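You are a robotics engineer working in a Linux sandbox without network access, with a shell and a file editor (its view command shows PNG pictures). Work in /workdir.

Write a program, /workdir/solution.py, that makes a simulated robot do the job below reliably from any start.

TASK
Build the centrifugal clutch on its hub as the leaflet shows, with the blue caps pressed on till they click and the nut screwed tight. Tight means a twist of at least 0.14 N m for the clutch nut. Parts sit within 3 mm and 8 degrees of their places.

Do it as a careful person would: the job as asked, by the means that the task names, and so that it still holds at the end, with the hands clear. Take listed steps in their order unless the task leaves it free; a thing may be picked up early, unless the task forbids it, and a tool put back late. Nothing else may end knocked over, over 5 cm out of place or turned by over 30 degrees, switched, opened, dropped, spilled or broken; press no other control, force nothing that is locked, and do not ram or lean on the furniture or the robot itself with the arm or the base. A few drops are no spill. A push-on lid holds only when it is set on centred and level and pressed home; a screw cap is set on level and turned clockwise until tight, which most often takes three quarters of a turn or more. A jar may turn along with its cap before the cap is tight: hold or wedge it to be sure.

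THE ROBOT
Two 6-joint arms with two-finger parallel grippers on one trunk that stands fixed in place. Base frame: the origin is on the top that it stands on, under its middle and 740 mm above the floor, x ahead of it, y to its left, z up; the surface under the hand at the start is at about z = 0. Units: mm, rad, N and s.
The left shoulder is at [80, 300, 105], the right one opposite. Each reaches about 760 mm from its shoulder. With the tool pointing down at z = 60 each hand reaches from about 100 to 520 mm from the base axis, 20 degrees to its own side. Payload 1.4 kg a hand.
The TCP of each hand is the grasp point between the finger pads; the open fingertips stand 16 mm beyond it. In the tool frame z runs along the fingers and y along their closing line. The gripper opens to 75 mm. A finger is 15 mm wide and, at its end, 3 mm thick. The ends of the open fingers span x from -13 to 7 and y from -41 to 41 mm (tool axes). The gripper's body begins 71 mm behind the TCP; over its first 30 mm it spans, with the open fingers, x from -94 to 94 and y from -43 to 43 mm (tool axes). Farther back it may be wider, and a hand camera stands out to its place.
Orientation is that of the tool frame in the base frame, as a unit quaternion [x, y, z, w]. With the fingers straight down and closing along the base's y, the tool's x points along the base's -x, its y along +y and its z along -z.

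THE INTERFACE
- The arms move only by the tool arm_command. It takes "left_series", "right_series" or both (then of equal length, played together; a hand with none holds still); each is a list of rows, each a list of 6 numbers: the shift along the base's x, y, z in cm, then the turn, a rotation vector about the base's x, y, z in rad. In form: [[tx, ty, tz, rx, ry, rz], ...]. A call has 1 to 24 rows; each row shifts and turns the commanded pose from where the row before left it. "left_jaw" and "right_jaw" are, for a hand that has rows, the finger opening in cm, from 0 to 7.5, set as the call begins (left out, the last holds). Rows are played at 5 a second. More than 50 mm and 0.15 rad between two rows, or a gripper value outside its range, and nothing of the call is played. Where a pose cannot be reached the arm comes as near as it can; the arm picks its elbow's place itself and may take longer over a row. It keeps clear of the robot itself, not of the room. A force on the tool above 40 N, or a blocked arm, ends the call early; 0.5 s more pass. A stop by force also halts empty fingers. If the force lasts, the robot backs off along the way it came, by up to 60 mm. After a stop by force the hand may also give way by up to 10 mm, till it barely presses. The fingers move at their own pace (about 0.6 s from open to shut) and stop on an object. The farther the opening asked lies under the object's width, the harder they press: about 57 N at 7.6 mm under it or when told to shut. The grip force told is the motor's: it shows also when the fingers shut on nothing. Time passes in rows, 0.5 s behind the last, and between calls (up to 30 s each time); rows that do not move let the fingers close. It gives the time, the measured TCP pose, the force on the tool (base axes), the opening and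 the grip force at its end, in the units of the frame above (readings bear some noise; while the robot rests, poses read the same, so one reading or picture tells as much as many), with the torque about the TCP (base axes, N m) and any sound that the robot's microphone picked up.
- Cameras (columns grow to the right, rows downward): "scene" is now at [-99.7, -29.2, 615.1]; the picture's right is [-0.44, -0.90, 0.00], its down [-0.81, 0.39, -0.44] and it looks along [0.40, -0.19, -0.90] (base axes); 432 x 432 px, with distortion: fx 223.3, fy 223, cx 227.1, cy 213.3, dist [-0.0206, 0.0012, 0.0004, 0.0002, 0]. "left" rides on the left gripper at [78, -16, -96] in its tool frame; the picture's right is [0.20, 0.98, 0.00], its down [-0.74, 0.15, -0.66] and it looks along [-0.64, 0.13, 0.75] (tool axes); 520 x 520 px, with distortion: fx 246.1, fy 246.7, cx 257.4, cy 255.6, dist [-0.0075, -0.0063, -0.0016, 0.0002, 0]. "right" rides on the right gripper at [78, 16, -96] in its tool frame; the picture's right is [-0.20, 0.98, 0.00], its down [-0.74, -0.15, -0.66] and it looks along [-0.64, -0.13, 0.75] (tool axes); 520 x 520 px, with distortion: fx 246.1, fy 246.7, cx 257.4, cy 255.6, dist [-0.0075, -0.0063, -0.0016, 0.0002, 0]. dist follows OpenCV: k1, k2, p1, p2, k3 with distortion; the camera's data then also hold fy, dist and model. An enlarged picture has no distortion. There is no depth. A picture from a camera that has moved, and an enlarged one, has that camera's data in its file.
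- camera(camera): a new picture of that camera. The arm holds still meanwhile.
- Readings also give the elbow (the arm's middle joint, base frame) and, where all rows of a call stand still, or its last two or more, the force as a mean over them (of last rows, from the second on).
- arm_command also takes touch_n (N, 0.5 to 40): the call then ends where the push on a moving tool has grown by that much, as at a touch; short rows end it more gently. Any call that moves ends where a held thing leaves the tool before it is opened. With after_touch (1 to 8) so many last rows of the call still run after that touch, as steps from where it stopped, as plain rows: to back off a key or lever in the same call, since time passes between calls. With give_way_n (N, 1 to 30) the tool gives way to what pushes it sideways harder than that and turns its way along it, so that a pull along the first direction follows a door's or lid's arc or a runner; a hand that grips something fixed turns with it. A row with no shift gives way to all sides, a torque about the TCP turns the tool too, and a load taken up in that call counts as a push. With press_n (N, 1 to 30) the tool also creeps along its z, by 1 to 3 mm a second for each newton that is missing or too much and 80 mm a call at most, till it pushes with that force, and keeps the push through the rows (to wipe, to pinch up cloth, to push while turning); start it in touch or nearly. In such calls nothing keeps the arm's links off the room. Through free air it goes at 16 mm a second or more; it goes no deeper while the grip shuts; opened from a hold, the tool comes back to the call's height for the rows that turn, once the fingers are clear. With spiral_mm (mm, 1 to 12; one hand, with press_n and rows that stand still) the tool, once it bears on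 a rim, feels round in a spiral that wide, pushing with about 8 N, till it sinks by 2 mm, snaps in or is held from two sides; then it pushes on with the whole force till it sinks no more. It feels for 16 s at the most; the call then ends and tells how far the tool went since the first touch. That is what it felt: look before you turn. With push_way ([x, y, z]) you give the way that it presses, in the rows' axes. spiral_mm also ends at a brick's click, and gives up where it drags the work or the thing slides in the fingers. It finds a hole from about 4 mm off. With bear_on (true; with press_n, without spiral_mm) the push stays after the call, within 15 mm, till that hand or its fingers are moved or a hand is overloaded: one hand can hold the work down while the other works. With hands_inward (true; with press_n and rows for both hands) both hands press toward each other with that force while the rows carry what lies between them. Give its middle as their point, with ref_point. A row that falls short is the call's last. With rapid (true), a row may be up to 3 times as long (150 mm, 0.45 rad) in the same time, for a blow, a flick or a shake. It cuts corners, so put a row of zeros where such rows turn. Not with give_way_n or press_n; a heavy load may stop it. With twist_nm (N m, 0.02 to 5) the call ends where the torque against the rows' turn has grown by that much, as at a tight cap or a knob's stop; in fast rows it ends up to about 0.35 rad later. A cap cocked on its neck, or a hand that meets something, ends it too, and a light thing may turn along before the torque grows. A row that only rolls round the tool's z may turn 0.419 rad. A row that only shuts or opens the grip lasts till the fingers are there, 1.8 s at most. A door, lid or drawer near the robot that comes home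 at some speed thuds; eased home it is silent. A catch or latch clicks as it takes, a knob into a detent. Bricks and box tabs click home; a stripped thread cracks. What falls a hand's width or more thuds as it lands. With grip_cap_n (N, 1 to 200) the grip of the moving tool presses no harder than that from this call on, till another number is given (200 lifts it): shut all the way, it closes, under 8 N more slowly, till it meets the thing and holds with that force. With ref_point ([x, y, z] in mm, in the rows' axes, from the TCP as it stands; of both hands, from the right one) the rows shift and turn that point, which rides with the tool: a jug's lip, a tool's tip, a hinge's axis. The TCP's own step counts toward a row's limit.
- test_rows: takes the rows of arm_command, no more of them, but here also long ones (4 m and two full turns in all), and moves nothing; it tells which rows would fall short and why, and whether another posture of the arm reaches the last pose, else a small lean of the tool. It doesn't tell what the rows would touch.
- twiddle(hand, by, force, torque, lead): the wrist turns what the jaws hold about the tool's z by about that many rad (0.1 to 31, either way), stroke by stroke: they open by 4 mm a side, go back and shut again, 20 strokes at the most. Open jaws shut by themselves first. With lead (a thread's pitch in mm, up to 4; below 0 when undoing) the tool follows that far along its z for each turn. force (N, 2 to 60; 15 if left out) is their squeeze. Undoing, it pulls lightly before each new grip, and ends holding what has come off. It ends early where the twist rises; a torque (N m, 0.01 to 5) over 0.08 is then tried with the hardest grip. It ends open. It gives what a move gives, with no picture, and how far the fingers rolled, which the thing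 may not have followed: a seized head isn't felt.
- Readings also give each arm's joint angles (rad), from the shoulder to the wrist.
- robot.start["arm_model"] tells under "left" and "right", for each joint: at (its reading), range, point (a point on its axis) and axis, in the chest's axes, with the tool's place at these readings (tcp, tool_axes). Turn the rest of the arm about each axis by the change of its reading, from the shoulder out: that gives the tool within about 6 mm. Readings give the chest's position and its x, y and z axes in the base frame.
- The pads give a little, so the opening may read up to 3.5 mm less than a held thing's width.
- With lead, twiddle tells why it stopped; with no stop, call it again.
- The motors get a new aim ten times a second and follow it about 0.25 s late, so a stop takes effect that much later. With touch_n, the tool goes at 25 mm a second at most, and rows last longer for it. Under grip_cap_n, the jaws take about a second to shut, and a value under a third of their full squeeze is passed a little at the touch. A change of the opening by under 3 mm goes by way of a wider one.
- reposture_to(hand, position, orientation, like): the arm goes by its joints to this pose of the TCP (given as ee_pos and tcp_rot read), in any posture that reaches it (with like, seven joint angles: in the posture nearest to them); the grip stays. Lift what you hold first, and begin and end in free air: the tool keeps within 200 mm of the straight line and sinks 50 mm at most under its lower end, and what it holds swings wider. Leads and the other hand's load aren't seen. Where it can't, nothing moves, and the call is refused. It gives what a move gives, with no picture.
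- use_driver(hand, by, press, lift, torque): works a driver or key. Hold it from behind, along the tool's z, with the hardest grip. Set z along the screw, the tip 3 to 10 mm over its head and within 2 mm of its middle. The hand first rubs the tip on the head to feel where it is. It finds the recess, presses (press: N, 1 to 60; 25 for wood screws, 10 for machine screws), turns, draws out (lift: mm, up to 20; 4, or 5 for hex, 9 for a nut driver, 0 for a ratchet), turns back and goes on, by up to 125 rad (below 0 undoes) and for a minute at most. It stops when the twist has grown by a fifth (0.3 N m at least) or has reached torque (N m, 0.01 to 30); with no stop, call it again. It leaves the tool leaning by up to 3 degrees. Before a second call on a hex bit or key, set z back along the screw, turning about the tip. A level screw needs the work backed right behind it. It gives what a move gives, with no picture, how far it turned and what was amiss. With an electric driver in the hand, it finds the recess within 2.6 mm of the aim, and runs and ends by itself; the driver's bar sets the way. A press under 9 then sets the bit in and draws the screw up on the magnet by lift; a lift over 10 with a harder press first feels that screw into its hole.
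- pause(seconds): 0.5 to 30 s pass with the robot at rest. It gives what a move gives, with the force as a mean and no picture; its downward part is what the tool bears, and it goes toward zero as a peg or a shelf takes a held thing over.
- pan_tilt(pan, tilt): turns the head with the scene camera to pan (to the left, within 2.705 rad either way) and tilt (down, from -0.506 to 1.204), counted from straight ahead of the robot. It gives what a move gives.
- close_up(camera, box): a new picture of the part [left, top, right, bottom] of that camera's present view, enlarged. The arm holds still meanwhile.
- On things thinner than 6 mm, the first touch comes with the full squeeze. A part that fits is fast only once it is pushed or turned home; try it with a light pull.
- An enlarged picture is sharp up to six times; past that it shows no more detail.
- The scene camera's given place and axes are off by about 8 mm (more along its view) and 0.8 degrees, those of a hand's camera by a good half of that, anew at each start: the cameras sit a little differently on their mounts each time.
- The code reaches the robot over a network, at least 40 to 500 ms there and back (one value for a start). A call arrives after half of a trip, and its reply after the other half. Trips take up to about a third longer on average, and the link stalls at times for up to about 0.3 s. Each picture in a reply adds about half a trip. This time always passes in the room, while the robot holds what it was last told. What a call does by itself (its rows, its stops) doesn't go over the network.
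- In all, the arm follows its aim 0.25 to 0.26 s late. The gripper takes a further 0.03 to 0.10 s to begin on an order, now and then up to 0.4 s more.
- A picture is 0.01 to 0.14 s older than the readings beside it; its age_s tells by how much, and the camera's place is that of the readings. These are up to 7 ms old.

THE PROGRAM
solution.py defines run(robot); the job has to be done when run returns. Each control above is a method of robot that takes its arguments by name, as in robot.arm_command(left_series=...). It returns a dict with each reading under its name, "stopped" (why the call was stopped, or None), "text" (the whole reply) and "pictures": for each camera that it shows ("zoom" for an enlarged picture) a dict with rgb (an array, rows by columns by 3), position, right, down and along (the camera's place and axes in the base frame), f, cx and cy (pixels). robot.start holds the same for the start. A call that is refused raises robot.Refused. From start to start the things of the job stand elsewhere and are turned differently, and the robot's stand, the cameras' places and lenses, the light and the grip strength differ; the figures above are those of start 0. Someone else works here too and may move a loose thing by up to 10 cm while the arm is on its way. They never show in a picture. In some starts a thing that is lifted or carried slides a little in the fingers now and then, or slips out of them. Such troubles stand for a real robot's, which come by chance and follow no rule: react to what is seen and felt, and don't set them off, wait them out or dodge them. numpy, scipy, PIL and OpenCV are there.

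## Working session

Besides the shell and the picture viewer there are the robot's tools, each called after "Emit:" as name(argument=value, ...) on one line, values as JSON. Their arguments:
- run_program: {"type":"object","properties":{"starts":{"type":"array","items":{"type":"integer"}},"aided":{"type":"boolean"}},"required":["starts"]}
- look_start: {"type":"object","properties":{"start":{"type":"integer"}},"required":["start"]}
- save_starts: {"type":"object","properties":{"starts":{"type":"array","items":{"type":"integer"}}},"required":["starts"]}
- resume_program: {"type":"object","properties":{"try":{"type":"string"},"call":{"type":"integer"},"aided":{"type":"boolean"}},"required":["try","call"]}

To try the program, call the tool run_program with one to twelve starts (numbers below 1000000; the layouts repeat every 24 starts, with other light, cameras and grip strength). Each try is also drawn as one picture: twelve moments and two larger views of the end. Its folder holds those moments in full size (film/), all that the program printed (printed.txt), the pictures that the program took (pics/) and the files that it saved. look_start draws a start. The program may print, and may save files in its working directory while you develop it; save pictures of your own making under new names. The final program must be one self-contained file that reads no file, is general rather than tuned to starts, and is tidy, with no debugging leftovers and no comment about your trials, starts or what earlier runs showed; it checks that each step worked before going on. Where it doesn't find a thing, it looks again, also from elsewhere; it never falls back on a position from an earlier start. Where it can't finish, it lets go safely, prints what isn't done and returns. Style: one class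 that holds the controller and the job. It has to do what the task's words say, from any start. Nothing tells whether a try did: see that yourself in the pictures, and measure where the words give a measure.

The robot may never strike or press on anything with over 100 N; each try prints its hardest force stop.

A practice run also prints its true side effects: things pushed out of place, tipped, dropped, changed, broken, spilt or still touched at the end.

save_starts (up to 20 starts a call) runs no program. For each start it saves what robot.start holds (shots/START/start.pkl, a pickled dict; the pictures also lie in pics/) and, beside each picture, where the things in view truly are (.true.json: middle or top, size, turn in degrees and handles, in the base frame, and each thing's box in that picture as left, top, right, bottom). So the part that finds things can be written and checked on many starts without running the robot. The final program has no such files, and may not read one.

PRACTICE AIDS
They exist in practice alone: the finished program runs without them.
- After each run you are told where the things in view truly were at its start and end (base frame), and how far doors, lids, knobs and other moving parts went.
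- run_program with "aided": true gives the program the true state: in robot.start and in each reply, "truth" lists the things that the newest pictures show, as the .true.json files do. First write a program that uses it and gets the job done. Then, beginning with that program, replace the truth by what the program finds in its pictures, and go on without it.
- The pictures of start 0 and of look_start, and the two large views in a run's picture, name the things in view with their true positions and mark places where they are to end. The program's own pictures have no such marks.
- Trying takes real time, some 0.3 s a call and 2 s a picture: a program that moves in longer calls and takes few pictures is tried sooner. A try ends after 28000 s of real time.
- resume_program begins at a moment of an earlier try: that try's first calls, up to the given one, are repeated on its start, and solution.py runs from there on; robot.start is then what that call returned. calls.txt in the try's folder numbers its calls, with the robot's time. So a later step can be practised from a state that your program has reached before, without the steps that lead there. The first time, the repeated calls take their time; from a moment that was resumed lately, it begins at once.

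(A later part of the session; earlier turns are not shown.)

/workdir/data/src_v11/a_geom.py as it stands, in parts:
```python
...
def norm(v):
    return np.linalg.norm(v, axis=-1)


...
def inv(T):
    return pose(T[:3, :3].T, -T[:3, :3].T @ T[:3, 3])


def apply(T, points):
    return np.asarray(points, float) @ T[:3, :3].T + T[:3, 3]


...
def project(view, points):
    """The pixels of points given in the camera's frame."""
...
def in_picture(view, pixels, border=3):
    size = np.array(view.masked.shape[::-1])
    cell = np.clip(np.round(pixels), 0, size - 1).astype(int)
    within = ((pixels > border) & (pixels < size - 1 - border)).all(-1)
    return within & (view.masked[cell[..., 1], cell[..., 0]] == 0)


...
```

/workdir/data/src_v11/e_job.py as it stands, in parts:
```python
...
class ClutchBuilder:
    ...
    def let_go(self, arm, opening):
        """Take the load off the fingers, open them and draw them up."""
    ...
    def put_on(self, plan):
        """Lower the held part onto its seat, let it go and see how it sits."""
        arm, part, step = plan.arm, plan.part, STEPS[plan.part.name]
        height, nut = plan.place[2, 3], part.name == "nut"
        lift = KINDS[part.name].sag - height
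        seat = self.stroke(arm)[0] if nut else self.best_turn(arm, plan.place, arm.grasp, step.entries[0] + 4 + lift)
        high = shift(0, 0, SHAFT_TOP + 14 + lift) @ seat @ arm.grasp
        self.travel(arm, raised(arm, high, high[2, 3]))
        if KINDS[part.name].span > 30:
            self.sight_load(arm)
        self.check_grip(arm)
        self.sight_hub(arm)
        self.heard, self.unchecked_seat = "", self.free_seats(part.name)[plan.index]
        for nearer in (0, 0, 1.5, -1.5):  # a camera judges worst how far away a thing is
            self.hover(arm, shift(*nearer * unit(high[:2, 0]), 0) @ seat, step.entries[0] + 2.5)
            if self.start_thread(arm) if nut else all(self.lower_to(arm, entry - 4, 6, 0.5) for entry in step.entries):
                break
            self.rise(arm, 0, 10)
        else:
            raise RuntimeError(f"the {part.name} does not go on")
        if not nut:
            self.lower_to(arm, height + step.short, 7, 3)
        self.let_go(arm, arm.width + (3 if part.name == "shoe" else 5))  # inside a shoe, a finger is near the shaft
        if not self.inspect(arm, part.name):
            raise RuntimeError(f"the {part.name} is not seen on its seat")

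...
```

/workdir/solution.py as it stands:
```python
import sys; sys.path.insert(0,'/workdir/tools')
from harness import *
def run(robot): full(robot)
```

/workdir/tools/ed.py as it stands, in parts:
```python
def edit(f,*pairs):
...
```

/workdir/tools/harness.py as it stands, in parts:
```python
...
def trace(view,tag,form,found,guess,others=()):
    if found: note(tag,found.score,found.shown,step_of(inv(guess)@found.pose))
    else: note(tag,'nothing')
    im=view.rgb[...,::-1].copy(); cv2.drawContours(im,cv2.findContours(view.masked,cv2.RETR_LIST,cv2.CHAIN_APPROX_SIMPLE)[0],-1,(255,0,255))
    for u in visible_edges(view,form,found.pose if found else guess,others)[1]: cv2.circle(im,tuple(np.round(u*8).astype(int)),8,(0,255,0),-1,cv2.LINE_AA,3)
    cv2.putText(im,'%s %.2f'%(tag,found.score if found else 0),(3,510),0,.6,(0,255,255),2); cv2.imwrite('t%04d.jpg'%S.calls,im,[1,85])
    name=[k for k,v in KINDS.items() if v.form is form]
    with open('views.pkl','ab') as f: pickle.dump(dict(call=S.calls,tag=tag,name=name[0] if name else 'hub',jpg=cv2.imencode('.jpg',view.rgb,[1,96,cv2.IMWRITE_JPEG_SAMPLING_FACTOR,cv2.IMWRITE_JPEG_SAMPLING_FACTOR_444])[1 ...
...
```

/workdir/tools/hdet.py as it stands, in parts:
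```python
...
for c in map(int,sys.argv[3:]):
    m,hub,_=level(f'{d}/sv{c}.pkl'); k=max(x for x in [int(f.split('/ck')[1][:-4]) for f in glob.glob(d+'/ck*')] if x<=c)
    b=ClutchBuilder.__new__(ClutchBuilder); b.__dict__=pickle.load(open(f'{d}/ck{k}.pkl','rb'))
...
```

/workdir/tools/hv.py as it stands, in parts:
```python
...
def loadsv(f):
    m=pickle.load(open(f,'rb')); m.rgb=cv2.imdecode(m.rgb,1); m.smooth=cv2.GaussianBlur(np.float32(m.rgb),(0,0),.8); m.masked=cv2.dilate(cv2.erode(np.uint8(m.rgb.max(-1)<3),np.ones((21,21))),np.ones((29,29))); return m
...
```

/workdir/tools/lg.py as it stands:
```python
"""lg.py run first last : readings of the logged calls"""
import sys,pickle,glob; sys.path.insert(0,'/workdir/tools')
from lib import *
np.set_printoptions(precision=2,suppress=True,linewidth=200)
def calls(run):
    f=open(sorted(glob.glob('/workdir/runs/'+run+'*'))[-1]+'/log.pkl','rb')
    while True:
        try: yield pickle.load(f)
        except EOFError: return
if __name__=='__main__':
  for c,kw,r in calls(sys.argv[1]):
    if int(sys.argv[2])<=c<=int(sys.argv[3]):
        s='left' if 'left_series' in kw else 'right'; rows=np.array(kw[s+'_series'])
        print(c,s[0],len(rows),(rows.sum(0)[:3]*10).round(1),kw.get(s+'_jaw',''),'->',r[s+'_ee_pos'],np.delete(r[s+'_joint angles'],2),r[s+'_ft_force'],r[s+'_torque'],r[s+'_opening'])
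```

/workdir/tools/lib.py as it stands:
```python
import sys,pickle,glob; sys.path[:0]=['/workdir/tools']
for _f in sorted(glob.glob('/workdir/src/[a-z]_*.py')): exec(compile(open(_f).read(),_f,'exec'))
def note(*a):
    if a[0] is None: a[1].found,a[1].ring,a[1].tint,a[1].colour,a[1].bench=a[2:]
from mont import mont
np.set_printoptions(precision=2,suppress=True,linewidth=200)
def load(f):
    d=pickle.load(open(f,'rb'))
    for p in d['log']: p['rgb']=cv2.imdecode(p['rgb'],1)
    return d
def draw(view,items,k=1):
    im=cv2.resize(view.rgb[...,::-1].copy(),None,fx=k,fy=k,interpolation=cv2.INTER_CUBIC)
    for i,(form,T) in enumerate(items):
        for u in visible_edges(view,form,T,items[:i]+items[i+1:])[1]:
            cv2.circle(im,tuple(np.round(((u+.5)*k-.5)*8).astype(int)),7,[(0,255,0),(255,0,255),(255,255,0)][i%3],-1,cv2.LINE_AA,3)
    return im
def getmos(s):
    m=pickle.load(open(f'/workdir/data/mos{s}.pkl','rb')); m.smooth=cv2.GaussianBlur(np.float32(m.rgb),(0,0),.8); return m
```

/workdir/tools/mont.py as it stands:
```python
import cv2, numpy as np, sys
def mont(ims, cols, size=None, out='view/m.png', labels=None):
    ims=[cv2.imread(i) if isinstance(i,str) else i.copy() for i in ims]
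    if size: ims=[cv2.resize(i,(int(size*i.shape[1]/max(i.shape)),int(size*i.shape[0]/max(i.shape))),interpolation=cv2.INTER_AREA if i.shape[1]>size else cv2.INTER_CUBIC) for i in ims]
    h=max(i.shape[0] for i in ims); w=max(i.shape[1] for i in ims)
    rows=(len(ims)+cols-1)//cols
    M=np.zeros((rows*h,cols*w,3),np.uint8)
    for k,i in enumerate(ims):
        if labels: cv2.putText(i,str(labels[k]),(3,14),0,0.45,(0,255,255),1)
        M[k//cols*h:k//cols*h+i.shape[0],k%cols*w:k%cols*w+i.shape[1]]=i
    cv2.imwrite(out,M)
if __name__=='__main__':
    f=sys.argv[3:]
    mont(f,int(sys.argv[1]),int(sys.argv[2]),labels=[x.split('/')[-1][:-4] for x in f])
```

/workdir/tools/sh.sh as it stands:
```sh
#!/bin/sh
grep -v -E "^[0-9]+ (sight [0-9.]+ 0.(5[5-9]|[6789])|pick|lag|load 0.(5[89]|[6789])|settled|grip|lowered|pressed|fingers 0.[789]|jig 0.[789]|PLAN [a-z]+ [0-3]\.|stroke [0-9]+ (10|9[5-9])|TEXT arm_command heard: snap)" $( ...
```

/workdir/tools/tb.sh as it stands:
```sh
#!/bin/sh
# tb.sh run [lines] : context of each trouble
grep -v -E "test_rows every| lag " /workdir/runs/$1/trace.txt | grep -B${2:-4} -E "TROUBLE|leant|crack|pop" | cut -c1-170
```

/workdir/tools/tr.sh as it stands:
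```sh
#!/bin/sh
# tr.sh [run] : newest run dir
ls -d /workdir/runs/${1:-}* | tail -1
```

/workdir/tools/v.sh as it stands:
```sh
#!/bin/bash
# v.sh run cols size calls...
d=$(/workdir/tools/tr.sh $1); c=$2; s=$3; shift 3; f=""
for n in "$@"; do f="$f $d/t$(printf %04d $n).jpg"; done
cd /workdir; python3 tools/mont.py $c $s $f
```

```bash
cd /workdir && cp data/solution_v11.py solution.py; tools/tb.sh 062_start317 14; echo; tools/sh.sh 062_start321 | cut -c1-260
```

```text
263 PLAN shoe 3.73 3.73
265 sight 5.1 0.90 0.98 [-1.1 -0.8 -0.3 -0.3 -0.5 -0.4]
267 sight 1.4 0.83 0.95 [1.2 0.1 0.4 0.1 -0.1 0.1]
271 pick shoe [-0.6 0.2 -0.3 0.1 0.3 0.0]
272 grip 28.50 52.70
274 load 0.82 0.78 [0.1 0.1 -0.4 -0.4 0.2 0.3]
276 load 0.80 0.78 [0.1 -0.2 -0.3 0.1 -0.2 0.0]
277 sight 1.4 0.83 0.61 [-0.7 -0.4 -0.2 -0.4 -0.1 -0.0]
279 load 0.78 0.78 [0.1 -0.0 -0.2 0.1 -0.2 -0.0]
280 sight 0.6 0.78 0.61 [0.2 0.3 0.0 -0.1 -0.2 -0.1]
284 settled [0.1 -0.3 -1.1 0.2 -0.9 -0.2]
285 lowered 51.10 46.50 [0.3 -0.6 -1.6] 28.50
286 lowered 47.60 43.29 [1.4 -2.0 -0.4] 28.50
288 TEXT arm_command stopped in row 2 (left hand): the force on the tool passed its limit at 53 N (the readings are from after the stop); the commanded pose is now the me
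288 TROUBLE the left arm was stopped: stopped in row 2 (left hand): the force on the tool passed its limit at 53 N (the readings are from after the stop); the commanded p

28 SURVEY 17 damper 0.71T
54:bush[-0.4 -0.7 1.4] 77:bush[-0.1 -0.5 1.1] 105:bush[-0.9 0.6 1.5] 131:damper[-0.5 0.3 1.1] 
157 sight 2.5 0.54 1.00 [-0.1 0.3 0.6 0.1 0.1 -0.0]
157:damper[0.3 -0.1 0.6] 
165 close damper 0.67 90 -> 0.64 90 0.73 0.68 1.00 0.31
165 SURVEY 12 damper 0.67Th
165 PLAN damper inf 9.30
177 SETDOWN 166.18 2.06 [-0.6 -0.0 -0.8] [1.4 0.2 5.5]
188 close damper 0.84 0 -> 0.86 0 0.86 1.00 1.00 0.00
188 SURVEY 12 damper 0.86h
214 sight 2.5 0.49 1.00 [0.2 0.1 0.9 -0.2 0.1 0.0]
214:damper[0.2 0.1 0.9] 
225 TEXT arm_command stopped in row 10 (right hand): the held thing left the tool; the commanded pose is now the measured one
225 TROUBLE the right arm was stopped: stopped in row 10 (right hand): the held thing left the tool; the commanded pose is now the measured one
245 SURVEY 11 
272:shoe[-0.8 0.0 -0.6] 297:shoe[-0.0 1.3 0.1] 
297 PLAN shoe 8.25 4.40
311 SETDOWN 0.11 -1.17 [-0.1 0.0 -1.0] [1.1 1.3 0.8]
326 TEXT arm_command stopped in row 8 (left hand): the held thing left the tool; the commanded pose is now the measured one
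326 TROUBLE the left arm was stopped: stopped in row 8 (left hand): the held thing left the tool; the commanded pose is now the measured one
346 SURVEY 9 
346 PLAN shoe 4.38 4.38
370:shoe[0.7 -0.7 0.2] 
372 TEXT test_rows every row is in reach
376 TEXT test_rows every row is in reach
385 TEXT test_rows every row is in reach
404:plate[0.3 -0.4 0.5] 
408 ends 0.93 0.68
433:cap[0.1 0.4 2.3] 
446 ends 0.68 0.92
450 ends 0.88 0.67
474:cap[-0.4 0.1 1.9] 
480 PLAN cap inf 6.39
483 ends 0.93 0.50
495 SETDOWN 109.51 0.38 [-0.6 -0.0 -0.8] [-1.1 3.6 6.5]
506 close cap 0.65 90 -> 0.68 90 0.68 0.98 1.00 0.00
506 SURVEY 5 cap 0.68Th
506 PLAN cap inf 3.22
510 ends 0.91 0.62
518 SETDOWN 14.42 4.09 [0.6 0.0 -0.8] [0.8 0.1 5.5]
529 close cap 0.74 0 -> 0.87 0 0.87 1.00 1.00 0.00
529 SURVEY 5 cap 0.87h
532 ends 0.86 0.64
555:cap[0.2 -0.3 2.0] 
563 PLAN bearing 4.10 4.10
592:bearing[0.1 -0.0 0.4] 618:drum[0.5 -0.6 -0.6] 646:washer[-0.4 0.1 2.2] 
647 TEXT test_rows every row is in reach
652 TEXT test_rows every row is in reach
658 TEXT test_rows every row is in reach
667 pulled 101.63 [-2.1 2.2 -5.1]
672:nut[0.2 -0.2 9.1] 
736 stroke 8 94.95 18.20 0.06 0.06 [-0.5 0.3 0.3]
742 TEXT arm_command stopped in row 9 (left hand): the torque grew by the amount asked; the commanded pose is now the measured one
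743 stroke 8 94.20 18.20 0.06 0.36 [-2.0 0.4 0.2]
748 TEXT arm_command stopped in row 3 (left hand): the torque grew by the amount asked; the commanded pose is now the measured one
749 stroke 4 93.51 18.20 0.06 0.44 [-3.0 0.2 0.0]
753 UNDONE []
756 END t=1101 07:02:51 {'close_up': 195, 'arm_command': 780, 'pan_tilt': 1, 'camera': 11, 'test_rows': 1}
```

```bash
cd /workdir && python3 tools/lg.py 062_start317 283 294; grep -E "^(28[4-9]|29[0-9]) " runs/062_start317/trace.txt | cut -c1-200; tools/v.sh 062_start317 3 480 274 279 280
```

```text
283 l 1 [-0.   0.7  0.2]  -> [342.3, -52.0, 82.2] [ 0.95  0.74  0.96  1.38  1.46 -1.32] [-0.9, 1.8, -1.7] [0.04, -0.03, 0.0] 28.5
284 l 1 [0.2 0.3 1.1]  -> [343.1, -51.1, 83.0] [ 0.95  0.74  0.96  1.39  1.46 -1.32] [-0.6, 0.0, -0.8] [0.04, -0.01, 0.01] 28.5
285 l 3 [ 0.   0.  -8.5]  -> [342.3, -51.1, 72.5] [ 0.95  0.74  1.01  1.35  1.46 -1.32] [0.3, -0.6, -1.6] [0.03, -0.02, 0.0] 28.5
286 l 2 [ 0.   0.  -4.5]  -> [343.4, -51.9, 69.3] [ 0.95  0.74  1.02  1.33  1.46 -1.32] [1.4, -2.0, -0.4] [0.09, -0.01, -0.01] 28.5
287 l 1 [-1.3 -0.7  2.7]  -> [343.1, -52.9, 70.1] [ 0.95  0.72  1.04  1.31  1.46 -1.33] [-1.0, 1.9, -3.1] [-0.06, 0.01, 0.02] 28.5
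288 l 2 [0. 0. 0.] 3.25 -> [346.5, -55.3, 70.8] [ 0.94  0.73  1.03  1.3   1.46 -1.32] [7.6, -9.5, 1.9] [0.89, 1.17, 0.13] 36.6
289 l 1 [ 0. -0. -0.]  -> [346.3, -55.4, 70.5] [ 0.94  0.73  1.03  1.3   1.46 -1.31] [5.5, -6.4, 3.1] [1.18, 1.2, 0.15] 36.6
290 l 5 [-0.6 -0.1 29.7]  -> [346.2, -54.6, 99.3] [ 0.94  0.74  0.9   1.42  1.46 -1.32] [1.3, 1.3, -0.4] [-0.02, 0.02, -0.02] 37.0
291 l 24 [ -6.8 354.1 424.6]  -> [337.9, 298.5, 525.3] [ 0.02 -0.59  1.52  0.43  1.59 -0.02] [0.8, -3.2, 3.1] [0.03, 0.05, 0.08] 37.0
292 l 1 [0. 0. 0.]  -> [338.0, 298.5, 525.3] [ 0.02 -0.59  1.52  0.43  1.59 -0.02] [0.4, -1.1, 0.5] [0.0, 0.02, 0.01] 37.0
293 r 17 [  -2.3  220.6 -375.7]  -> [339.6, -79.6, 154.1] [ 0.66  0.36  1.27  1.36  1.46 -0.4 ] [-1.3, -0.7, -0.4] [-0.02, -0.01, -0.02] 17.4
284 settled [0.1 -0.3 -1.1 0.2 -0.9 -0.2]
285 lowered 51.10 46.50 [0.3 -0.6 -1.6] 28.50
286 lowered 47.60 43.29 [1.4 -2.0 -0.4] 28.50
288 TEXT arm_command stopped in row 2 (left hand): the force on the tool passed its limit at 53 N (the readings are from after the stop); the commanded pose is now the measured one
288 lag [-0.8 4.6 -1.3 -1.6 -0.7 -0.4]
288 TROUBLE the left arm was stopped: stopped in row 2 (left hand): the force on the tool passed its limit at 53 N (the readings are from after the stop); the commanded pose is now the measured one
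290 lag [0.9 -0.3 1.1 -0.3 -0.0 0.1]
292 lag [-1.7 -1.0 -1.1 -0.1 0.6 0.8]
293 lag [1.0 0.0 -2.2 0.4 -0.6 0.3]
294 sight 1.6 0.83 0.59 [0.5 -0.1 0.1 -0.1 -0.1 0.1]
295 sight 2.5 0.90 0.82 [-0.4 1.3 -0.2 0.3 0.1 -1.4]
295 INSPECT shoe [0.6 0.0 -0.2] 0.27
295 CK t=388 clock 407.80
295 PLAN plate 1.84 1.84
296 lag [1.3 1.8 1.6 -0.3 0.6 -0.5]
297 sight 5.8 0.80 0.95 [1.7 4.5 -0.1 0.2 -0.2 -0.3]
299 sight 2.7 0.85 0.91 [0.3 0.2 0.4 0.1 -0.0 0.1]
```

View /workdir/view/m.png

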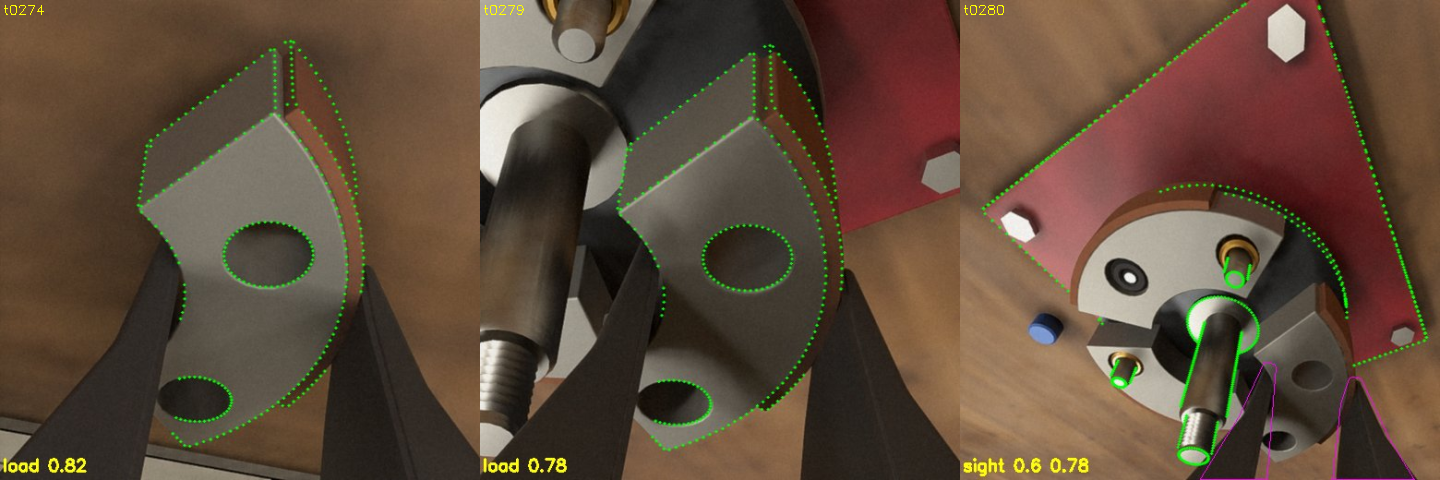

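```bash
cd /workdir && cat > tools/rel.py <<'E'
import sys,glob,os; sys.path.insert(0,'/workdir/tools')
from lg import *
import re
out=[]
for d in sorted(glob.glob('/workdir/runs/0[56]*')):
    if not os.path.exists(d+'/log.pkl') or os.path.basename(d)<sys.argv[1]: continue
    run=os.path.basename(d); L=list(calls(run))
    ins=[int(l.split()[0]) for l in open(d+'/trace.txt') if 'INSPECT shoe' in l]
    for i,(c,kw,r) in enumerate(L):
        s='left' if 'left_series' in kw else 'right'
        if kw.get('grip_cap_n')==200 and any(0<k-c<8 for k in ins):
            p=L[i-1][2]; q=L[i-2][2]; n=L[i+1][2]
            R=Rotation.from_quat(r[s+'_tcp_rot']).as_matrix()
            out.append((run,c,kw[s+'_jaw']*10,p[s+'_opening'],r[s+'_opening'],n[s+'_opening'],r['clock']-p['clock'],abs((np.array(r[s+'_ee_pos'])-p[s+'_ee_pos'])@R[:,1]),norm(np.array(r[s+'_ft_force'])),norm(np.array(r[s+'_torque'])),norm(np.array(q[s+'_torque']))))
A=np.array([o[2:] for o in out]); print(len(A)); print('jaw before after later dt shift F T Tbefore')
for q in (0,5,25,50,75,95,100): print(q,np.percentile(A,q,axis=0))
for o in sorted(out,key=lambda o:-o[7])[:12]: print(o[:2],np.array(o[2:]))
print(np.histogram(A[:,5],np.arange(0,7,.5)))
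E
python3 tools/rel.py 052
```

```text
149
jaw before after later dt shift F T Tbefore
0 [32.5  28.   32.2  32.2   0.9   0.    0.22  0.02  0.01]
5 [32.5  28.5  32.5  32.5   1.    0.27  0.68  0.03  0.02]
25 [33.   28.9  33.   33.    1.1   0.82  1.14  0.05  0.04]
50 [33.1  29.1  33.1  33.1   1.2   1.23  1.77  0.07  0.07]
75 [33.5  29.2  33.3  33.3   1.3   1.59  2.62  0.11  0.12]
95 [33.62 29.5  34.   34.    1.6   2.29  4.72  0.18  0.26]
100 [35.3  31.3  36.6  36.6   2.    5.03 12.31  1.48  3.31]
('053_start220', 279) [32.5  28.   32.2  32.2   1.4   5.03  2.2   0.09  0.05]
('062_start317', 288) [32.5  28.5  36.6  36.6   1.1   4.18 12.31  1.48  0.09]
('052_start153', 293) [33.62 28.8  33.8  33.8   1.2   2.7   1.39  0.08  0.02]
('053_start223', 343) [33.2  29.2  33.2  33.2   1.1   2.6   1.06  0.11  0.04]
('052_start150', 281) [35.   31.   35.   35.    1.1   2.46  0.7   0.08  0.14]
('060_start300', 305) [32.5  28.3  32.3  32.3   1.4   2.45  3.15  0.03  0.02]
('053_start219', 243) [32.9  28.9  33.1  33.1   1.7   2.33  3.01  0.03  0.05]
('052_start196', 205) [33.62 28.9  34.   34.    1.3   2.29  0.64  0.06  0.03]
('060_start276', 331) [33.3  29.3  33.2  33.4   1.    2.29  2.71  0.04  0.08]
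('054_start245', 347) [32.8  28.8  33.   33.    1.    2.24  3.22  0.02  0.02]
('062_start321', 367) [33.3  29.3  33.1  33.1   1.3   2.24  4.52  0.3   0.17]
('052_start196', 309) [33.62 28.9  34.   34.    1.3   2.23  4.14  0.42  0.04]
(array([16, 38, 49, 26, 16,  2,  0,  0,  1,  0,  1,  0,  0]), array([0. , 0.5, 1. , 1.5, 2. , 2.5, 3. , 3.5, 4. , 4.5, 5. , 5.5, 6. , 6.5]))
```

```bash
cd /workdir && cat >> tools/rel.py <<'E'
print()
for o in sorted(out,key=lambda o:o[2])[:24]: print(o[:2],np.array(o[2:]))
for r in ('053_start220','062_start317','060_start300'):
    print(r,[(c,k[0],round(v*10,1),rr[k[:-4]+'_opening'],rr[k[:-4]+'_grip_force']) for c,kw,rr in calls(r) for k,v in kw.items() if k.endswith('_jaw') and 200<c<310])
E
python3 tools/rel.py 052 | tail -27
```

```text
('053_start220', 279) [32.5  28.   32.2  32.2   1.4   5.03  2.2   0.09  0.05]
('053_start223', 318) [32.5  28.5  32.5  32.5   1.3   0.76  3.04  0.06  0.07]
('053_start228', 327) [32.5  28.5  32.5  32.5   1.    2.09  3.18  0.04  0.05]
('053_start239', 244) [32.5  28.5  32.5  32.5   1.4   1.66  2.3   0.08  0.07]
('054_start246', 242) [32.5  28.5  32.4  32.4   1.2   1.6   0.54  0.07  0.05]
('054_start256', 413) [32.5  28.3  32.3  32.3   1.4   0.83  1.37  0.02  0.03]
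('060_start276', 269) [32.5  28.3  32.3  32.3   1.6   1.45  0.37  0.09  0.04]
('060_start300', 305) [32.5  28.3  32.3  32.3   1.4   2.45  3.15  0.03  0.02]
('062_start317', 234) [32.5  28.5  32.6  32.6   1.3   1.14  1.14  0.03  0.07]
('062_start317', 288) [32.5  28.5  36.6  36.6   1.1   4.18 12.31  1.48  0.09]
('053_start225', 248) [32.6  28.6  32.8  32.8   1.8   0.39  2.24  0.04  0.09]
('053_start225', 277) [32.6  28.6  32.6  32.6   1.4   1.    3.54  0.07  0.19]
('053_start228', 295) [32.6  28.6  32.5  32.5   1.3   1.43  1.31  0.02  0.02]
('053_start238', 224) [32.6  28.6  32.7  32.7   1.1   1.66  0.7   0.03  0.05]
('060_start311', 270) [32.6  28.6  32.5  32.8   1.1   1.45  2.11  0.07  0.04]
('054_start261', 237) [32.7  28.7  32.7  32.7   1.    1.85  1.53  0.11  0.02]
('054_start263', 243) [32.7  28.7  32.8  32.8   1.1   0.89  1.02  0.06  0.08]
('060_start297', 273) [32.7  28.7  32.6  32.6   1.2   0.05  1.82  0.07  0.17]
('053_start218', 317) [32.8  28.8  32.7  32.9   1.2   1.14  1.05  0.08  0.03]
('053_start223', 412) [32.8  28.8  32.5  32.8   1.3   0.53  1.55  0.07  0.05]
('053_start225', 320) [32.8  28.8  33.   33.    1.3   1.57  0.67  0.05  0.04]
('054_start240', 292) [32.8  28.8  32.9  32.9   1.    1.16  3.52  0.04  0.06]
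('054_start245', 347) [32.8  28.8  33.   33.    1.    2.24  3.22  0.02  0.02]
('054_start249', 269) [32.8  28.8  32.6  32.6   1.3   1.04  0.77  0.04  0.03]
053_start220 [(204, 'r', 40.5, 40.6, 0.0), (207, 'r', 0.0, 29.0, 53.8), (220, 'r', 33.0, 33.2, 0.1), (226, 'r', 40.5, 40.2, 0.2), (231, 'r', 0.0, 29.0, 54.0), (249, 'r', 33.0, 32.9, 0.1), (255, 'r', 40.5, 40.9, 0.0), (261, 'r', 0.0, 28.0, 54.3), (279, 'r', 32.5, 32.2, 0.0), (286, 'r', 59.6, 59.1, 0.0), (292, 'r', 0.0, 47.6, 41.6)]
062_start317 [(203, 'l', 17.0, 17.0, 0.0), (209, 'l', 40.5, 40.0, 0.0), (216, 'l', 0.0, 28.5, 53.7), (234, 'l', 32.5, 32.6, 0.0), (240, 'l', 40.5, 40.7, 0.1), (243, 'l', 0.0, 29.2, 52.7), (260, 'l', 33.2, 32.9, 0.0), (266, 'l', 40.5, 40.0, 0.2), (272, 'l', 0.0, 28.5, 52.7), (288, 'l', 32.5, 36.6, 0.0), (298, 'r', 59.6, 59.2, 0.1), (301, 'r', 0.0, 47.7, 41.4)]
060_start300 [(201, 'l', 23.0, 23.0, 0.1), (207, 'l', 0.0, 10.8, 24.1), (222, 'l', 17.0, 16.7, 0.1), (228, 'l', 40.5, 40.9, 0.1), (234, 'l', 0.0, 29.1, 44.9), (248, 'l', 33.1, 33.1, 0.1), (254, 'r', 40.5, 41.0, 0.1), (256, 'r', 40.5, 41.0, 0.1), (262, 'r', 0.0, 29.1, 44.9), (282, 'r', 33.1, 33.1, 0.1), (288, 'r', 40.5, 40.1, 0.0), (291, 'r', 0.0, 28.3, 45.2), (305, 'r', 32.5, 32.3, 0.0)]
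```

```bash
cd /workdir && cat > tools/rel2.py <<'E'
import sys,glob,os; sys.path.insert(0,'/workdir/tools')
from lg import *
out=[]
for d in sorted(glob.glob('/workdir/runs/0[456]*')):
    if not os.path.exists(d+'/log.pkl') or os.path.basename(d)<'048': continue
    run=os.path.basename(d); L=list(calls(run)); T=[l.split() for l in open(d+'/trace.txt') if l[0].isdigit()]
    ins={int(t[0]):float(t[5].strip(']')) for t in T if t[1:3]==['INSPECT','shoe']}
    low=[(int(t[0]),float(t[2]),float(t[3])) for t in T if t[1]=='lowered']
    for i,(c,kw,r) in enumerate(L):
        s='left' if 'left_series' in kw else 'right'
        if kw.get('grip_cap_n')==200 and any(0<k-c<8 for k in ins):
            p=L[i-1][2]; R=Rotation.from_quat(r[s+'_tcp_rot']).as_matrix()
            ls=[l for l in low if 0<c-l[0]<9 and l[1] in(51.1,47.6)]
            if not ls or ls[0][1]!=51.1: continue
            out.append(([l for l in ls if l[1]==51.1][-1][2],ls[-1][2],len(ls),abs((np.array(r[s+'_ee_pos'])-p[s+'_ee_pos'])@R[:,1]),[v for k,v in ins.items() if 0<k-c<8][0],L[i-2][2][s+'_ft_force'][2]))
A=np.array(out); print(len(A)); print('first last n shift inspectz Fz')
for q in (0,5,25,50,75,95,100): print(q,np.percentile(A,q,axis=0))
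for lo in range(39,53):
    m=(A[:,1]>=lo)&(A[:,1]<lo+1)
    if m.any(): print(lo,m.sum(),'shift',A[m,3].mean().round(2),A[m,3].max().round(2),'insp',A[m,4].mean().round(2),A[m,4].max(),'Fz',A[m,5].mean().round(1))
E
python3 tools/rel2.py
```

```text
185
first last n shift inspectz Fz
0 [41.85 40.19  2.    0.   -0.7  -1.7 ]
5 [43.8  41.33  2.    0.26 -0.5  -1.3 ]
25 [45.69 42.74  2.    0.83 -0.3  -0.5 ]
50 [46.72 43.47  2.    1.23 -0.2   0.1 ]
75 [47.66 44.32  2.    1.59  0.    1.2 ]
95 [49.55 45.82  3.    2.24  0.2   3.38]
100 [51.58 49.25  4.    5.03  0.5   6.6 ]
40 5 shift 1.3 1.66 insp -0.3 0.0 Fz -0.8
41 15 shift 1.02 2.23 insp -0.22 0.0 Fz -0.2
42 37 shift 1.28 2.7 insp -0.16 0.3 Fz 0.2
43 66 shift 1.24 4.18 insp -0.16 0.3 Fz 0.3
44 38 shift 1.3 2.6 insp -0.18 0.4 Fz 0.5
45 15 shift 1.08 1.8 insp -0.17 0.1 Fz 1.0
46 4 shift 2.15 5.03 insp -0.15 -0.0 Fz 1.6
47 2 shift 1.79 2.01 insp -0.1 0.0 Fz 3.7
48 2 shift 1.27 1.82 insp 0.15 0.5 Fz 5.2
49 1 shift 1.55 1.55 insp -0.4 -0.4 Fz 5.7
```

```bash
cd /workdir && python3 - <<'E'
import sys; sys.path.insert(0,'tools')
from ed import edit
edit('src/e_job.py','''        self.let_go(arm, arm.width + (3 if part.name == "shoe" else 5))  # inside a shoe, a finger is near the shaft''','''        self.let_go(arm, arm.width + (3.8 if part.name == "shoe" else 5))  # inside a shoe, a finger is near the shaft''')
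E
cat tools/ed.py tools/hv.py tools/at.py; grep -v " lag " runs/060_start295/trace.txt | awk '$1>=336 && $1<520' | cut -c1-150; ls runs/060_start295/sv*
```

```text
def edit(f,*pairs):
    s=open(f).read()
    for a,b in zip(pairs[::2],pairs[1::2]):
        if isinstance(a,tuple):
            assert s.count(a[0])==1,(s.count(a[0]),a[0]); i=s.index(a[0]); j=s.index(a[1],i+1) if a[1] else len(s); s=s[:i]+b+s[j:]
        else:
            assert s.count(a)==1,(s.count(a),a); s=s.replace(a,b)
    open(f,'w').write(s)
import sys,time,glob,os; sys.path.insert(0,'/workdir/tools')
from fake import *
import lib
def loadsv(f):
    m=pickle.load(open(f,'rb')); m.rgb=cv2.imdecode(m.rgb,1); m.smooth=cv2.GaussianBlur(np.float32(m.rgb),(0,0),.8); m.masked=cv2.dilate(cv2.erode(np.uint8(m.rgb.max(-1)<3),np.ones((21,21))),np.ones((29,29))); return m
def views(d):
    f=open(d+'/views.pkl','rb')
    while True:
        try: v=pickle.load(f)
        except EOFError: return
        yield v
def mk(v):
    rgb=cv2.imdecode(v['jpg'],1); return Record(rgb=rgb,smooth=cv2.GaussianBlur(np.float32(rgb),(0,0),.8),lens=v['lens'],f=v['lens'][0,0],dist=np.zeros(5),masked=cv2.imdecode(v['mask'],0),pose=np.eye(4))
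if __name__=='__main__':
  B2=join(BEARING,*[rim(11.4,z) for z in (4.2,21.9,26.2,43.9)])
  for d in sorted(glob.glob('runs/04[1-8]*')):
    if not os.path.exists(d+'/trace.txt'): continue
    for l in open(d+'/trace.txt'):
        if ' close bearing' in l:
            m,p=pickle.load(open(f'{d}/cl{l.split()[0]}.pkl','rb')); m.smooth=cv2.GaussianBlur(np.float32(m.rgb),(0,0),.8); ck=pickle.load(open(glob.glob(d+'/ck*')[0],'rb')); o=[]
            for F in (BEARING,B2):
                KINDS['bearing'].form=F
                f=sorted(match_part(m,p.name,project(m,apply(inv(m.pose),middle(p))),ck['floors'],[(JIG,ck['hub'])],np.median(m.rgb,(0,1))),key=lambda q:-q.merit)
                o.append('%.2f t%d'%(f[0].merit,tipping(f[0].pose)) if f else '-')
            print(d[5:],l.strip()[:30],o)
  R=[]
  for d in sorted(glob.glob('runs/048*')):
    for v in views(d):
        if v['name']=='bearing' and v['found'].score>.4:
            m=mk(v); a,b=[fit(m,F,v['found'].pose,[2,2,2,.03,.03,.001],3) for F in (BEARING,B2)]
            R.append([a.score,b.score,*(step_of(inv(a.pose)@b.pose)/UNITS[6:12])])
  R=np.array(R); print(len(R),R.mean(0),R.std(0),R.min(0))
import sys,time,glob; sys.path.insert(0,'/workdir/tools')
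from fake import *
from lg import calls
def at(run,call):
    ck=max(k for k in (int(f.split('/ck')[1][:-4]) for f in glob.glob(f'runs/{run}/ck*')) if k<=call); b=fake(run,ck)
    for c,kw,r in calls(run):
        if c==call: b.reading=r; a=b.arms[0 if 'left_series' in kw else 1]
    return b,a
if __name__=='__main__':
  for run,call in (('048_start134',642),('048_start122',466),('048_start142',270),('048_start127',540),('048_start142',554)):
    b,a=at(run,call); T=b.tool(a); print(run,call,'hub',b.hub[:3,3],a.error[:9]/UNITS[:9]); print(T[:3]); print('shaft top in tool',apply(inv(T)@b.hub,SHAFT_TOP*Z))
    print([(p.name,middle(p).round()) for p in b.loose]); balls=hand_balls(b.opening(a))
    for nm,bl in (('fix',b.fixtures),('floors',b.floors[1:])):
        g=gaps(riding(T,balls),bl)-balls[:,3]; print(nm,g.min(),balls[g.argmin()])
    print(joints_for(a.foot,b.read_tool(a)),true_joints(a,T))
336 sight 2.5 0.89 0.79 [0.9 1.1 -0.5 0.5 -0.1 0.2]
336 INSPECT shoe [1.2 -0.5 -0.3] 0.52
336 CK t=577 clock 422.60
336 PLAN plate 2.05 2.05
338 sight 5.3 0.80 0.98 [2.5 1.1 0.1 0.4 0.1 -0.2]
340 TEXT test_rows every row is in reach
341 sight 1.9 0.83 0.97 [0.1 -0.1 0.6 -0.1 -0.0 0.1]
342 pick plate [0.7 0.2 -0.2 -0.2 -0.0 0.0]
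343 grip 46.50 39.80
345 load 0.81 0.90 [-0.3 -0.4 -3.2 -1.3 0.7 -0.6]
346 TEXT test_rows every row is in reach
347 TEXT arm_command stopped in row 16 (right hand): the held thing left the tool; the commanded pose is now the measured one
347 TROUBLE the right arm was stopped: stopped in row 16 (right hand): the held thing left the tool; the commanded pose is now the measured one
348 TROUBLE the plate is not between the fingers
368 SURVEY 7 nut 0.62
374 SURVEY 7 nut 0.62
381 SURVEY 7 nut 0.62
388 SURVEY 7 nut 0.62
395 SURVEY 7 nut 0.62
402 SURVEY 7 nut 0.62
403 TEXT test_rows every row is in reach
409 SURVEY 7 nut 0.62
417 SURVEY 7 nut 0.62
424 SURVEY 7 nut 0.62
430 SURVEY 7 nut 0.62
436 SURVEY 7 nut 0.62
443 SURVEY 7 nut 0.62
449 SURVEY 7 nut 0.62
451 TEXT test_rows every row is in reach
458 SURVEY 7 nut 0.62
459 TEXT test_rows every row is in reach
461 TEXT test_rows every row is in reach
468 SURVEY 7 nut 0.62
469 TEXT test_rows every row is in reach
475 SURVEY 7 nut 0.62
483 SURVEY 7 nut 0.62
490 SURVEY 7 nut 0.62
496 SURVEY 7 nut 0.62
504 SURVEY 7 nut 0.62
510 SURVEY 7 nut 0.62
516 SURVEY 7 nut 0.62
runs/060_start295/sv121.pkl
runs/060_start295/sv146.pkl
runs/060_start295/sv28.pkl
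runs/060_start295/sv368.pkl
runs/060_start295/sv374.pkl
runs/060_start295/sv381.pkl
runs/060_start295/sv388.pkl
runs/060_start295/sv395.pkl
runs/060_start295/sv402.pkl
runs/060_start295/sv409.pkl
runs/060_start295/sv417.pkl
runs/060_start295/sv424.pkl
runs/060_start295/sv430.pkl
runs/060_start295/sv436.pkl
runs/060_start295/sv443.pkl
runs/060_start295/sv449.pkl
runs/060_start295/sv458.pkl
runs/060_start295/sv468.pkl
runs/060_start295/sv475.pkl
runs/060_start295/sv483.pkl
runs/060_start295/sv490.pkl
runs/060_start295/sv496.pkl
runs/060_start295/sv504.pkl
runs/060_start295/sv510.pkl
runs/060_start295/sv516.pkl
runs/060_start295/sv521.pkl
runs/060_start295/sv528.pkl
runs/060_start295/sv534.pkl
runs/060_start295/sv553.pkl
runs/060_start295/sv559.pkl
runs/060_start295/sv567.pkl
runs/060_start295/sv574.pkl
runs/060_start295/sv580.pkl
runs/060_start295/sv589.pkl
runs/060_start295/sv597.pkl
runs/060_start295/sv605.pkl
runs/060_start295/sv61.pkl
runs/060_start295/sv613.pkl
runs/060_start295/sv620.pkl
runs/060_start295/sv627.pkl
runs/060_start295/sv635.pkl
runs/060_start295/sv641.pkl
runs/060_start295/sv647.pkl
runs/060_start295/sv654.pkl
runs/060_start295/sv662.pkl
runs/060_start295/sv669.pkl
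runs/060_start295/sv675.pkl
runs/060_start295/sv682.pkl
runs/060_start295/sv688.pkl
runs/060_start295/sv695.pkl
runs/060_start295/sv701.pkl
runs/060_start295/sv707.pkl
runs/060_start295/sv714.pkl
runs/060_start295/sv720.pkl
runs/060_start295/sv739.pkl
runs/060_start295/sv746.pkl
runs/060_start295/sv753.pkl
runs/060_start295/sv759.pkl
runs/060_start295/sv768.pkl
runs/060_start295/sv776.pkl
runs/060_start295/sv781.pkl
runs/060_start295/sv789.pkl
runs/060_start295/sv796.pkl
runs/060_start295/sv805.pkl
runs/060_start295/sv812.pkl
runs/060_start295/sv818.pkl
runs/060_start295/sv826.pkl
runs/060_start295/sv832.pkl
runs/060_start295/sv84.pkl
runs/060_start295/sv840.pkl
runs/060_start295/sv845.pkl
runs/060_start295/sv852.pkl
runs/060_start295/sv859.pkl
runs/060_start295/sv867.pkl
runs/060_start295/sv874.pkl
runs/060_start295/sv881.pkl
runs/060_start295/sv889.pkl
runs/060_start295/sv897.pkl
runs/060_start295/sv906.pkl
runs/060_start295/sv915.pkl
```

```bash
cd /workdir && cat tools/fake.py; cat > tools/lean.py <<'E'
import sys; sys.path.insert(0,'/workdir/tools')
from hv import *
d='runs/060_start295'; ims=[]
for c in (368,374,381,388,395,402,409,417,424,430,436,443,449,458,468,475,483,490,496,504):
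    m=loadsv(f'{d}/sv{c}.pkl'); q=apply(inv(m.pose),np.array([324,-141,42.])); u=project(m,q); r=int(95*m.f/q[2])
    if not in_picture(m,u) or m.masked[int(u[1]),int(u[0])]: continue
    im=cv2.resize(cv2.getRectSubPix(m.rgb,(2*r,2*r),tuple(map(float,u)))[...,::-1],(300,300)); cv2.putText(im,str(c),(3,15),0,.5,(0,255,255)); ims.append(im)
ims=ims[:8]+[ims[0]*0]*(8-len(ims)); cv2.imwrite('view/m.png',np.vstack([np.hstack(ims[:4]),np.hstack(ims[4:])]))
E
python3 tools/lean.py; sed -n '/^def visible_edges/,$p' src/a_geom.py
```

```text
"""builder from a checkpoint with a perfect fake robot"""
import sys,pickle; sys.path.insert(0,'/workdir/tools')
import lib
from lib import *
np.set_printoptions(precision=2,suppress=True,linewidth=170)
class Fake:
    Refused=KeyError
    def __init__(s,b): s.b=b; s.cmd={a.side:a.aim.copy() for a in b.arms}; s.way=[]
    def arm_command(s,**kw):
        r=dict(s.b.reading); r['stopped']=None; r['text']=''
        for side in s.cmd:
            A=s.cmd[side]
            for row in kw.get(side+'_series',[]):
                A=pose(rot(np.array(row[3:]))@A[:3,:3],A[:3,3]+10*np.array(row[:3])); s.way.append((side,A))
            s.cmd[side]=A; r[side+'_ee_pos']=A[:3,3]; r[side+'_tcp_rot']=Rotation.from_matrix(A[:3,:3]).as_quat()
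        return r
    def test_rows(s,**kw): print('test_rows'); return {'text':''}
    def close_up(s,**kw): raise StopIteration
def fake(run,call):
    b=ClutchBuilder.__new__(ClutchBuilder); b.__dict__=pickle.load(open(f'/workdir/runs/{run}/ck{call}.pkl','rb'))
    b.reading=pickle.load(open(f'/workdir/runs/{run}/rd{call}.pkl','rb')); b.robot=Fake(b); return b
def showway(b):
    for side,A in b.robot.way:
        a=[x for x in b.arms if x.side==side][0]
        print(side[0],A[:3,3].round(0),joints_for(a.foot,A),joints_for(a.foot,true_tool(a,joints_for(a.foot,A),a.error)),'%.0f'%body_gap(a,joints_for(a.foot,A),b.opening(a)))
def visible_edges(view, form, T, others=()):
    """Points, pixels and picture normals of the edges that a shape at T shows to the camera."""
    eye = inv(T)[:3, 3]
    edges = outline(form, eye)
    points = apply(T, edges[:, :3])
    pixels = project(view, points)
    along = project(view, points + edges[:, 3:] @ T[:3, :3].T * 0.1) - pixels
    keep = in_picture(view, pixels) & (points[:, 2] > 20)
    keep &= norm(along) > 0.02 * view.f / np.maximum(points[:, 2], 20)
    keep[keep] = ~hidden(form, edges[keep, :3], eye, -0.1)
    for other, where in others:
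        back = inv(where)
        keep[keep] = ~hidden(other, apply(back, points[keep]), back[:3, 3], 0.6)
    return edges[keep, :3], pixels[keep], unit(along[keep]) @ [[0, 1], [-1, 0]]


def edge_profiles(view, pixels, normals, reach):
    """The colour contrast across each edge point, for offsets from -reach to reach."""
    offsets = np.arange(-reach - 1, reach + 2)
    across = pixels[:, None] + offsets[:, None] * normals[:, None]
    side = (normals @ [[0, 1.3], [-1.3, 0]])[:, None]
    colour = sum(sample(view.smooth, across + k * side) for k in (-1, 0, 1)) / 3
    level = colour[:, 1:-1].mean(-1)
    return norm(colour[:, 2:] - colour[:, :-2]) / np.sqrt((level + 25) / 125) / 2


def nearest_edges(view, pixels, normals, reach):
    """For each point the offset of the likeliest picture edge, and how much it counts."""
    span = int(np.ceil(reach)) + 1
    contrast = edge_profiles(view, pixels, normals, span)
    before, here, after = contrast[:, :-2], contrast[:, 1:-1], contrast[:, 2:]
    offsets = np.arange(1 - span, span)
    strength = np.where((here >= before) & (here > after), np.clip(here - 1.3, 0, None), 0)
    strength = strength / (strength + 2.5)
    best = (strength * np.exp(-(offsets / (0.8 * reach)) ** 2)).argmax(1)
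    a, b, c, weight = (v[np.arange(len(best)), best] for v in (before, here, after, strength))
    return offsets[best] + np.clip((c - a) / np.maximum(2 * (2 * b - a - c), 1e-6), -0.5, 0.5), weight


def fit(view, form, T, spread, reach, others=(), prior=None):
    """Fit a shape's pose T (camera frame) to the picture's edges.

    spread holds the six standard deviations of the pose about prior in the shape's own axes,
    and reach is how many pixels the first guess may be off. Of the shape's edges, shown is the share
    that nothing else hides, and the score is the share of those that the picture confirms.
    """
    prior = T if prior is None else prior
    stiffness = np.diag(1 / np.square(spread)) if np.ndim(spread) == 1 else np.linalg.inv(spread)
    reaches = [max(2.5, reach * 0.62 ** k) for k in range(3 + int(np.log(max(reach / 2.5, 1)) / 0.48))]
    for reach in reaches:
        points, pixels, normals = visible_edges(view, form, T, others)
        if len(points) < 12:
            return Record(pose=prior, score=0.0, shown=0.0, info=np.zeros((6, 6)))
        offset, weight = nearest_edges(view, pixels, normals, reach)
        seen = apply(T, points)
        pull = np.c_[normals, -(normals * seen[:, :2]).sum(1) / seen[:, 2]] * view.f / seen[:, 2:]
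        pull = pull @ T[:3, :3]
        J = np.c_[pull, np.cross(points, pull)]
        drift, step = step_of(inv(prior) @ T), np.zeros(6)
        for scale in (0.6, 0.4, 0.3):
            w = weight / (1 + ((offset - J @ step) / (scale * reach)) ** 2) ** 2 / (0.6 * reach) ** 2
            info = J.T @ (J * w[:, None])
            step = np.linalg.solve(info + stiffness, J.T @ (w * offset) - stiffness @ drift)
        T = T @ nudge(step)
    eye = inv(T)[:3, 3]
    crowded = np.exp(-cdist(pixels, pixels, "sqeuclidean") * (T[2, 3] / view.f / 1.7) ** 2).sum(1)
    score = np.average(np.minimum(1.5 * weight, 1) * np.exp(-((offset - J @ step) / 1.3) ** 2), weights=1 / crowded)
    shown = len(points) / max(np.sum(~hidden(form, outline(form, eye)[:, :3], eye, -0.1)), 1)
    return Record(pose=T, score=score, shown=shown, info=info)


def edge_field(image):
    """Per pixel the edge direction as a doubled-angle vector, long where the edge is clear."""
    image = cv2.GaussianBlur(np.float32(image), (0, 0), 0.7)
    gx, gy = (cv2.Sobel(image, -1, dx, 1 - dx, scale=1 / 8) for dx in (1, 0))
    xx, yy, xy = (gx * gx).sum(-1), (gy * gy).sum(-1), (gx * gy).sum(-1)
    floor = 0.4 * (image.mean(-1) + 25)
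    return np.dstack([xx - yy, 2 * xy]) / (xx + yy + floor)[..., None]


def match_edges(field, pixels, normals, centre):
    """For each place of the field, how well edges drawn round centre match when moved there."""
    half = int(np.abs(pixels - centre).max()) + 2
    cells = np.round(pixels - centre).astype(int) + half
    kernel = np.zeros((2 * half + 1, 2 * half + 1, 2), np.float32)
    np.add.at(kernel, (cells[:, 1], cells[:, 0]), polar(1 / len(cells), 2 * heading(normals.T)))
    return sum(cv2.filter2D(field[..., k], -1, kernel[..., k], borderType=cv2.BORDER_CONSTANT)
               for k in (0, 1))


def search(view, form, guesses, radius, grain, others=(), keep=3):
    """The best poses among the guesses (camera frame), each slid sideways by up to radius."""
    scale = min(1.0, guesses[0][2, 3] / view.f / grain)
    field = edge_field(cv2.resize(view.rgb, None, fx=scale, fy=scale, interpolation=cv2.INTER_AREA))
    field[cv2.resize(view.masked, field.shape[1::-1], interpolation=cv2.INTER_NEAREST) > 0] = 0
    grid = np.dstack(np.meshgrid(np.arange(field.shape[1]), np.arange(field.shape[0])))
    unmasked = Record(**{**vars(view), "masked": np.zeros_like(view.masked)})
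    found = []
    for T in guesses:
        points, pixels, normals = visible_edges(unmasked, form, T, others)
        if len(points) < 12:
            continue
        pixels = (pixels + 0.5) * scale - 0.5
        centre, cell = np.round(pixels.mean(0)), apply(T, points.mean(0))[2] / view.f / scale
        away = norm(grid - centre) * cell / radius
        score = np.where(away < 1, match_edges(field, pixels, normals, centre) * (1 - 0.15 * away ** 2), -1)
        for _ in range(keep):
            row, column = np.unravel_index(score.argmax(), score.shape)
            found.append((score[row, column], shift(*(grid[row, column] - centre) * cell, 0) @ T))
            score[max(row - 3, 0):row + 4, max(column - 3, 0):column + 4] = -1
    return [T for _, T in sorted(found, key=lambda item: -item[0])[:keep]]


def locate(view, form, guesses, radius, grain, spread, others=(), keep=3):
    """The best fit, beginning at the middle guess or wherever a search round the guesses leads."""
    starts = [guesses[len(guesses) // 2], *search(view, form, guesses, radius, grain, others, keep)]
    reach = max(3.0, 2.2 * grain * view.f / starts[0][2, 3])
    found = best(fit(view, form, T, spread, reach, others) for T in starts)
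    return best([found, fit(view, form, found.pose, spread, 3 * reach, others)]) if radius > 10 else found


def best(fits):
    return max(fits, key=lambda found: found.score)
```

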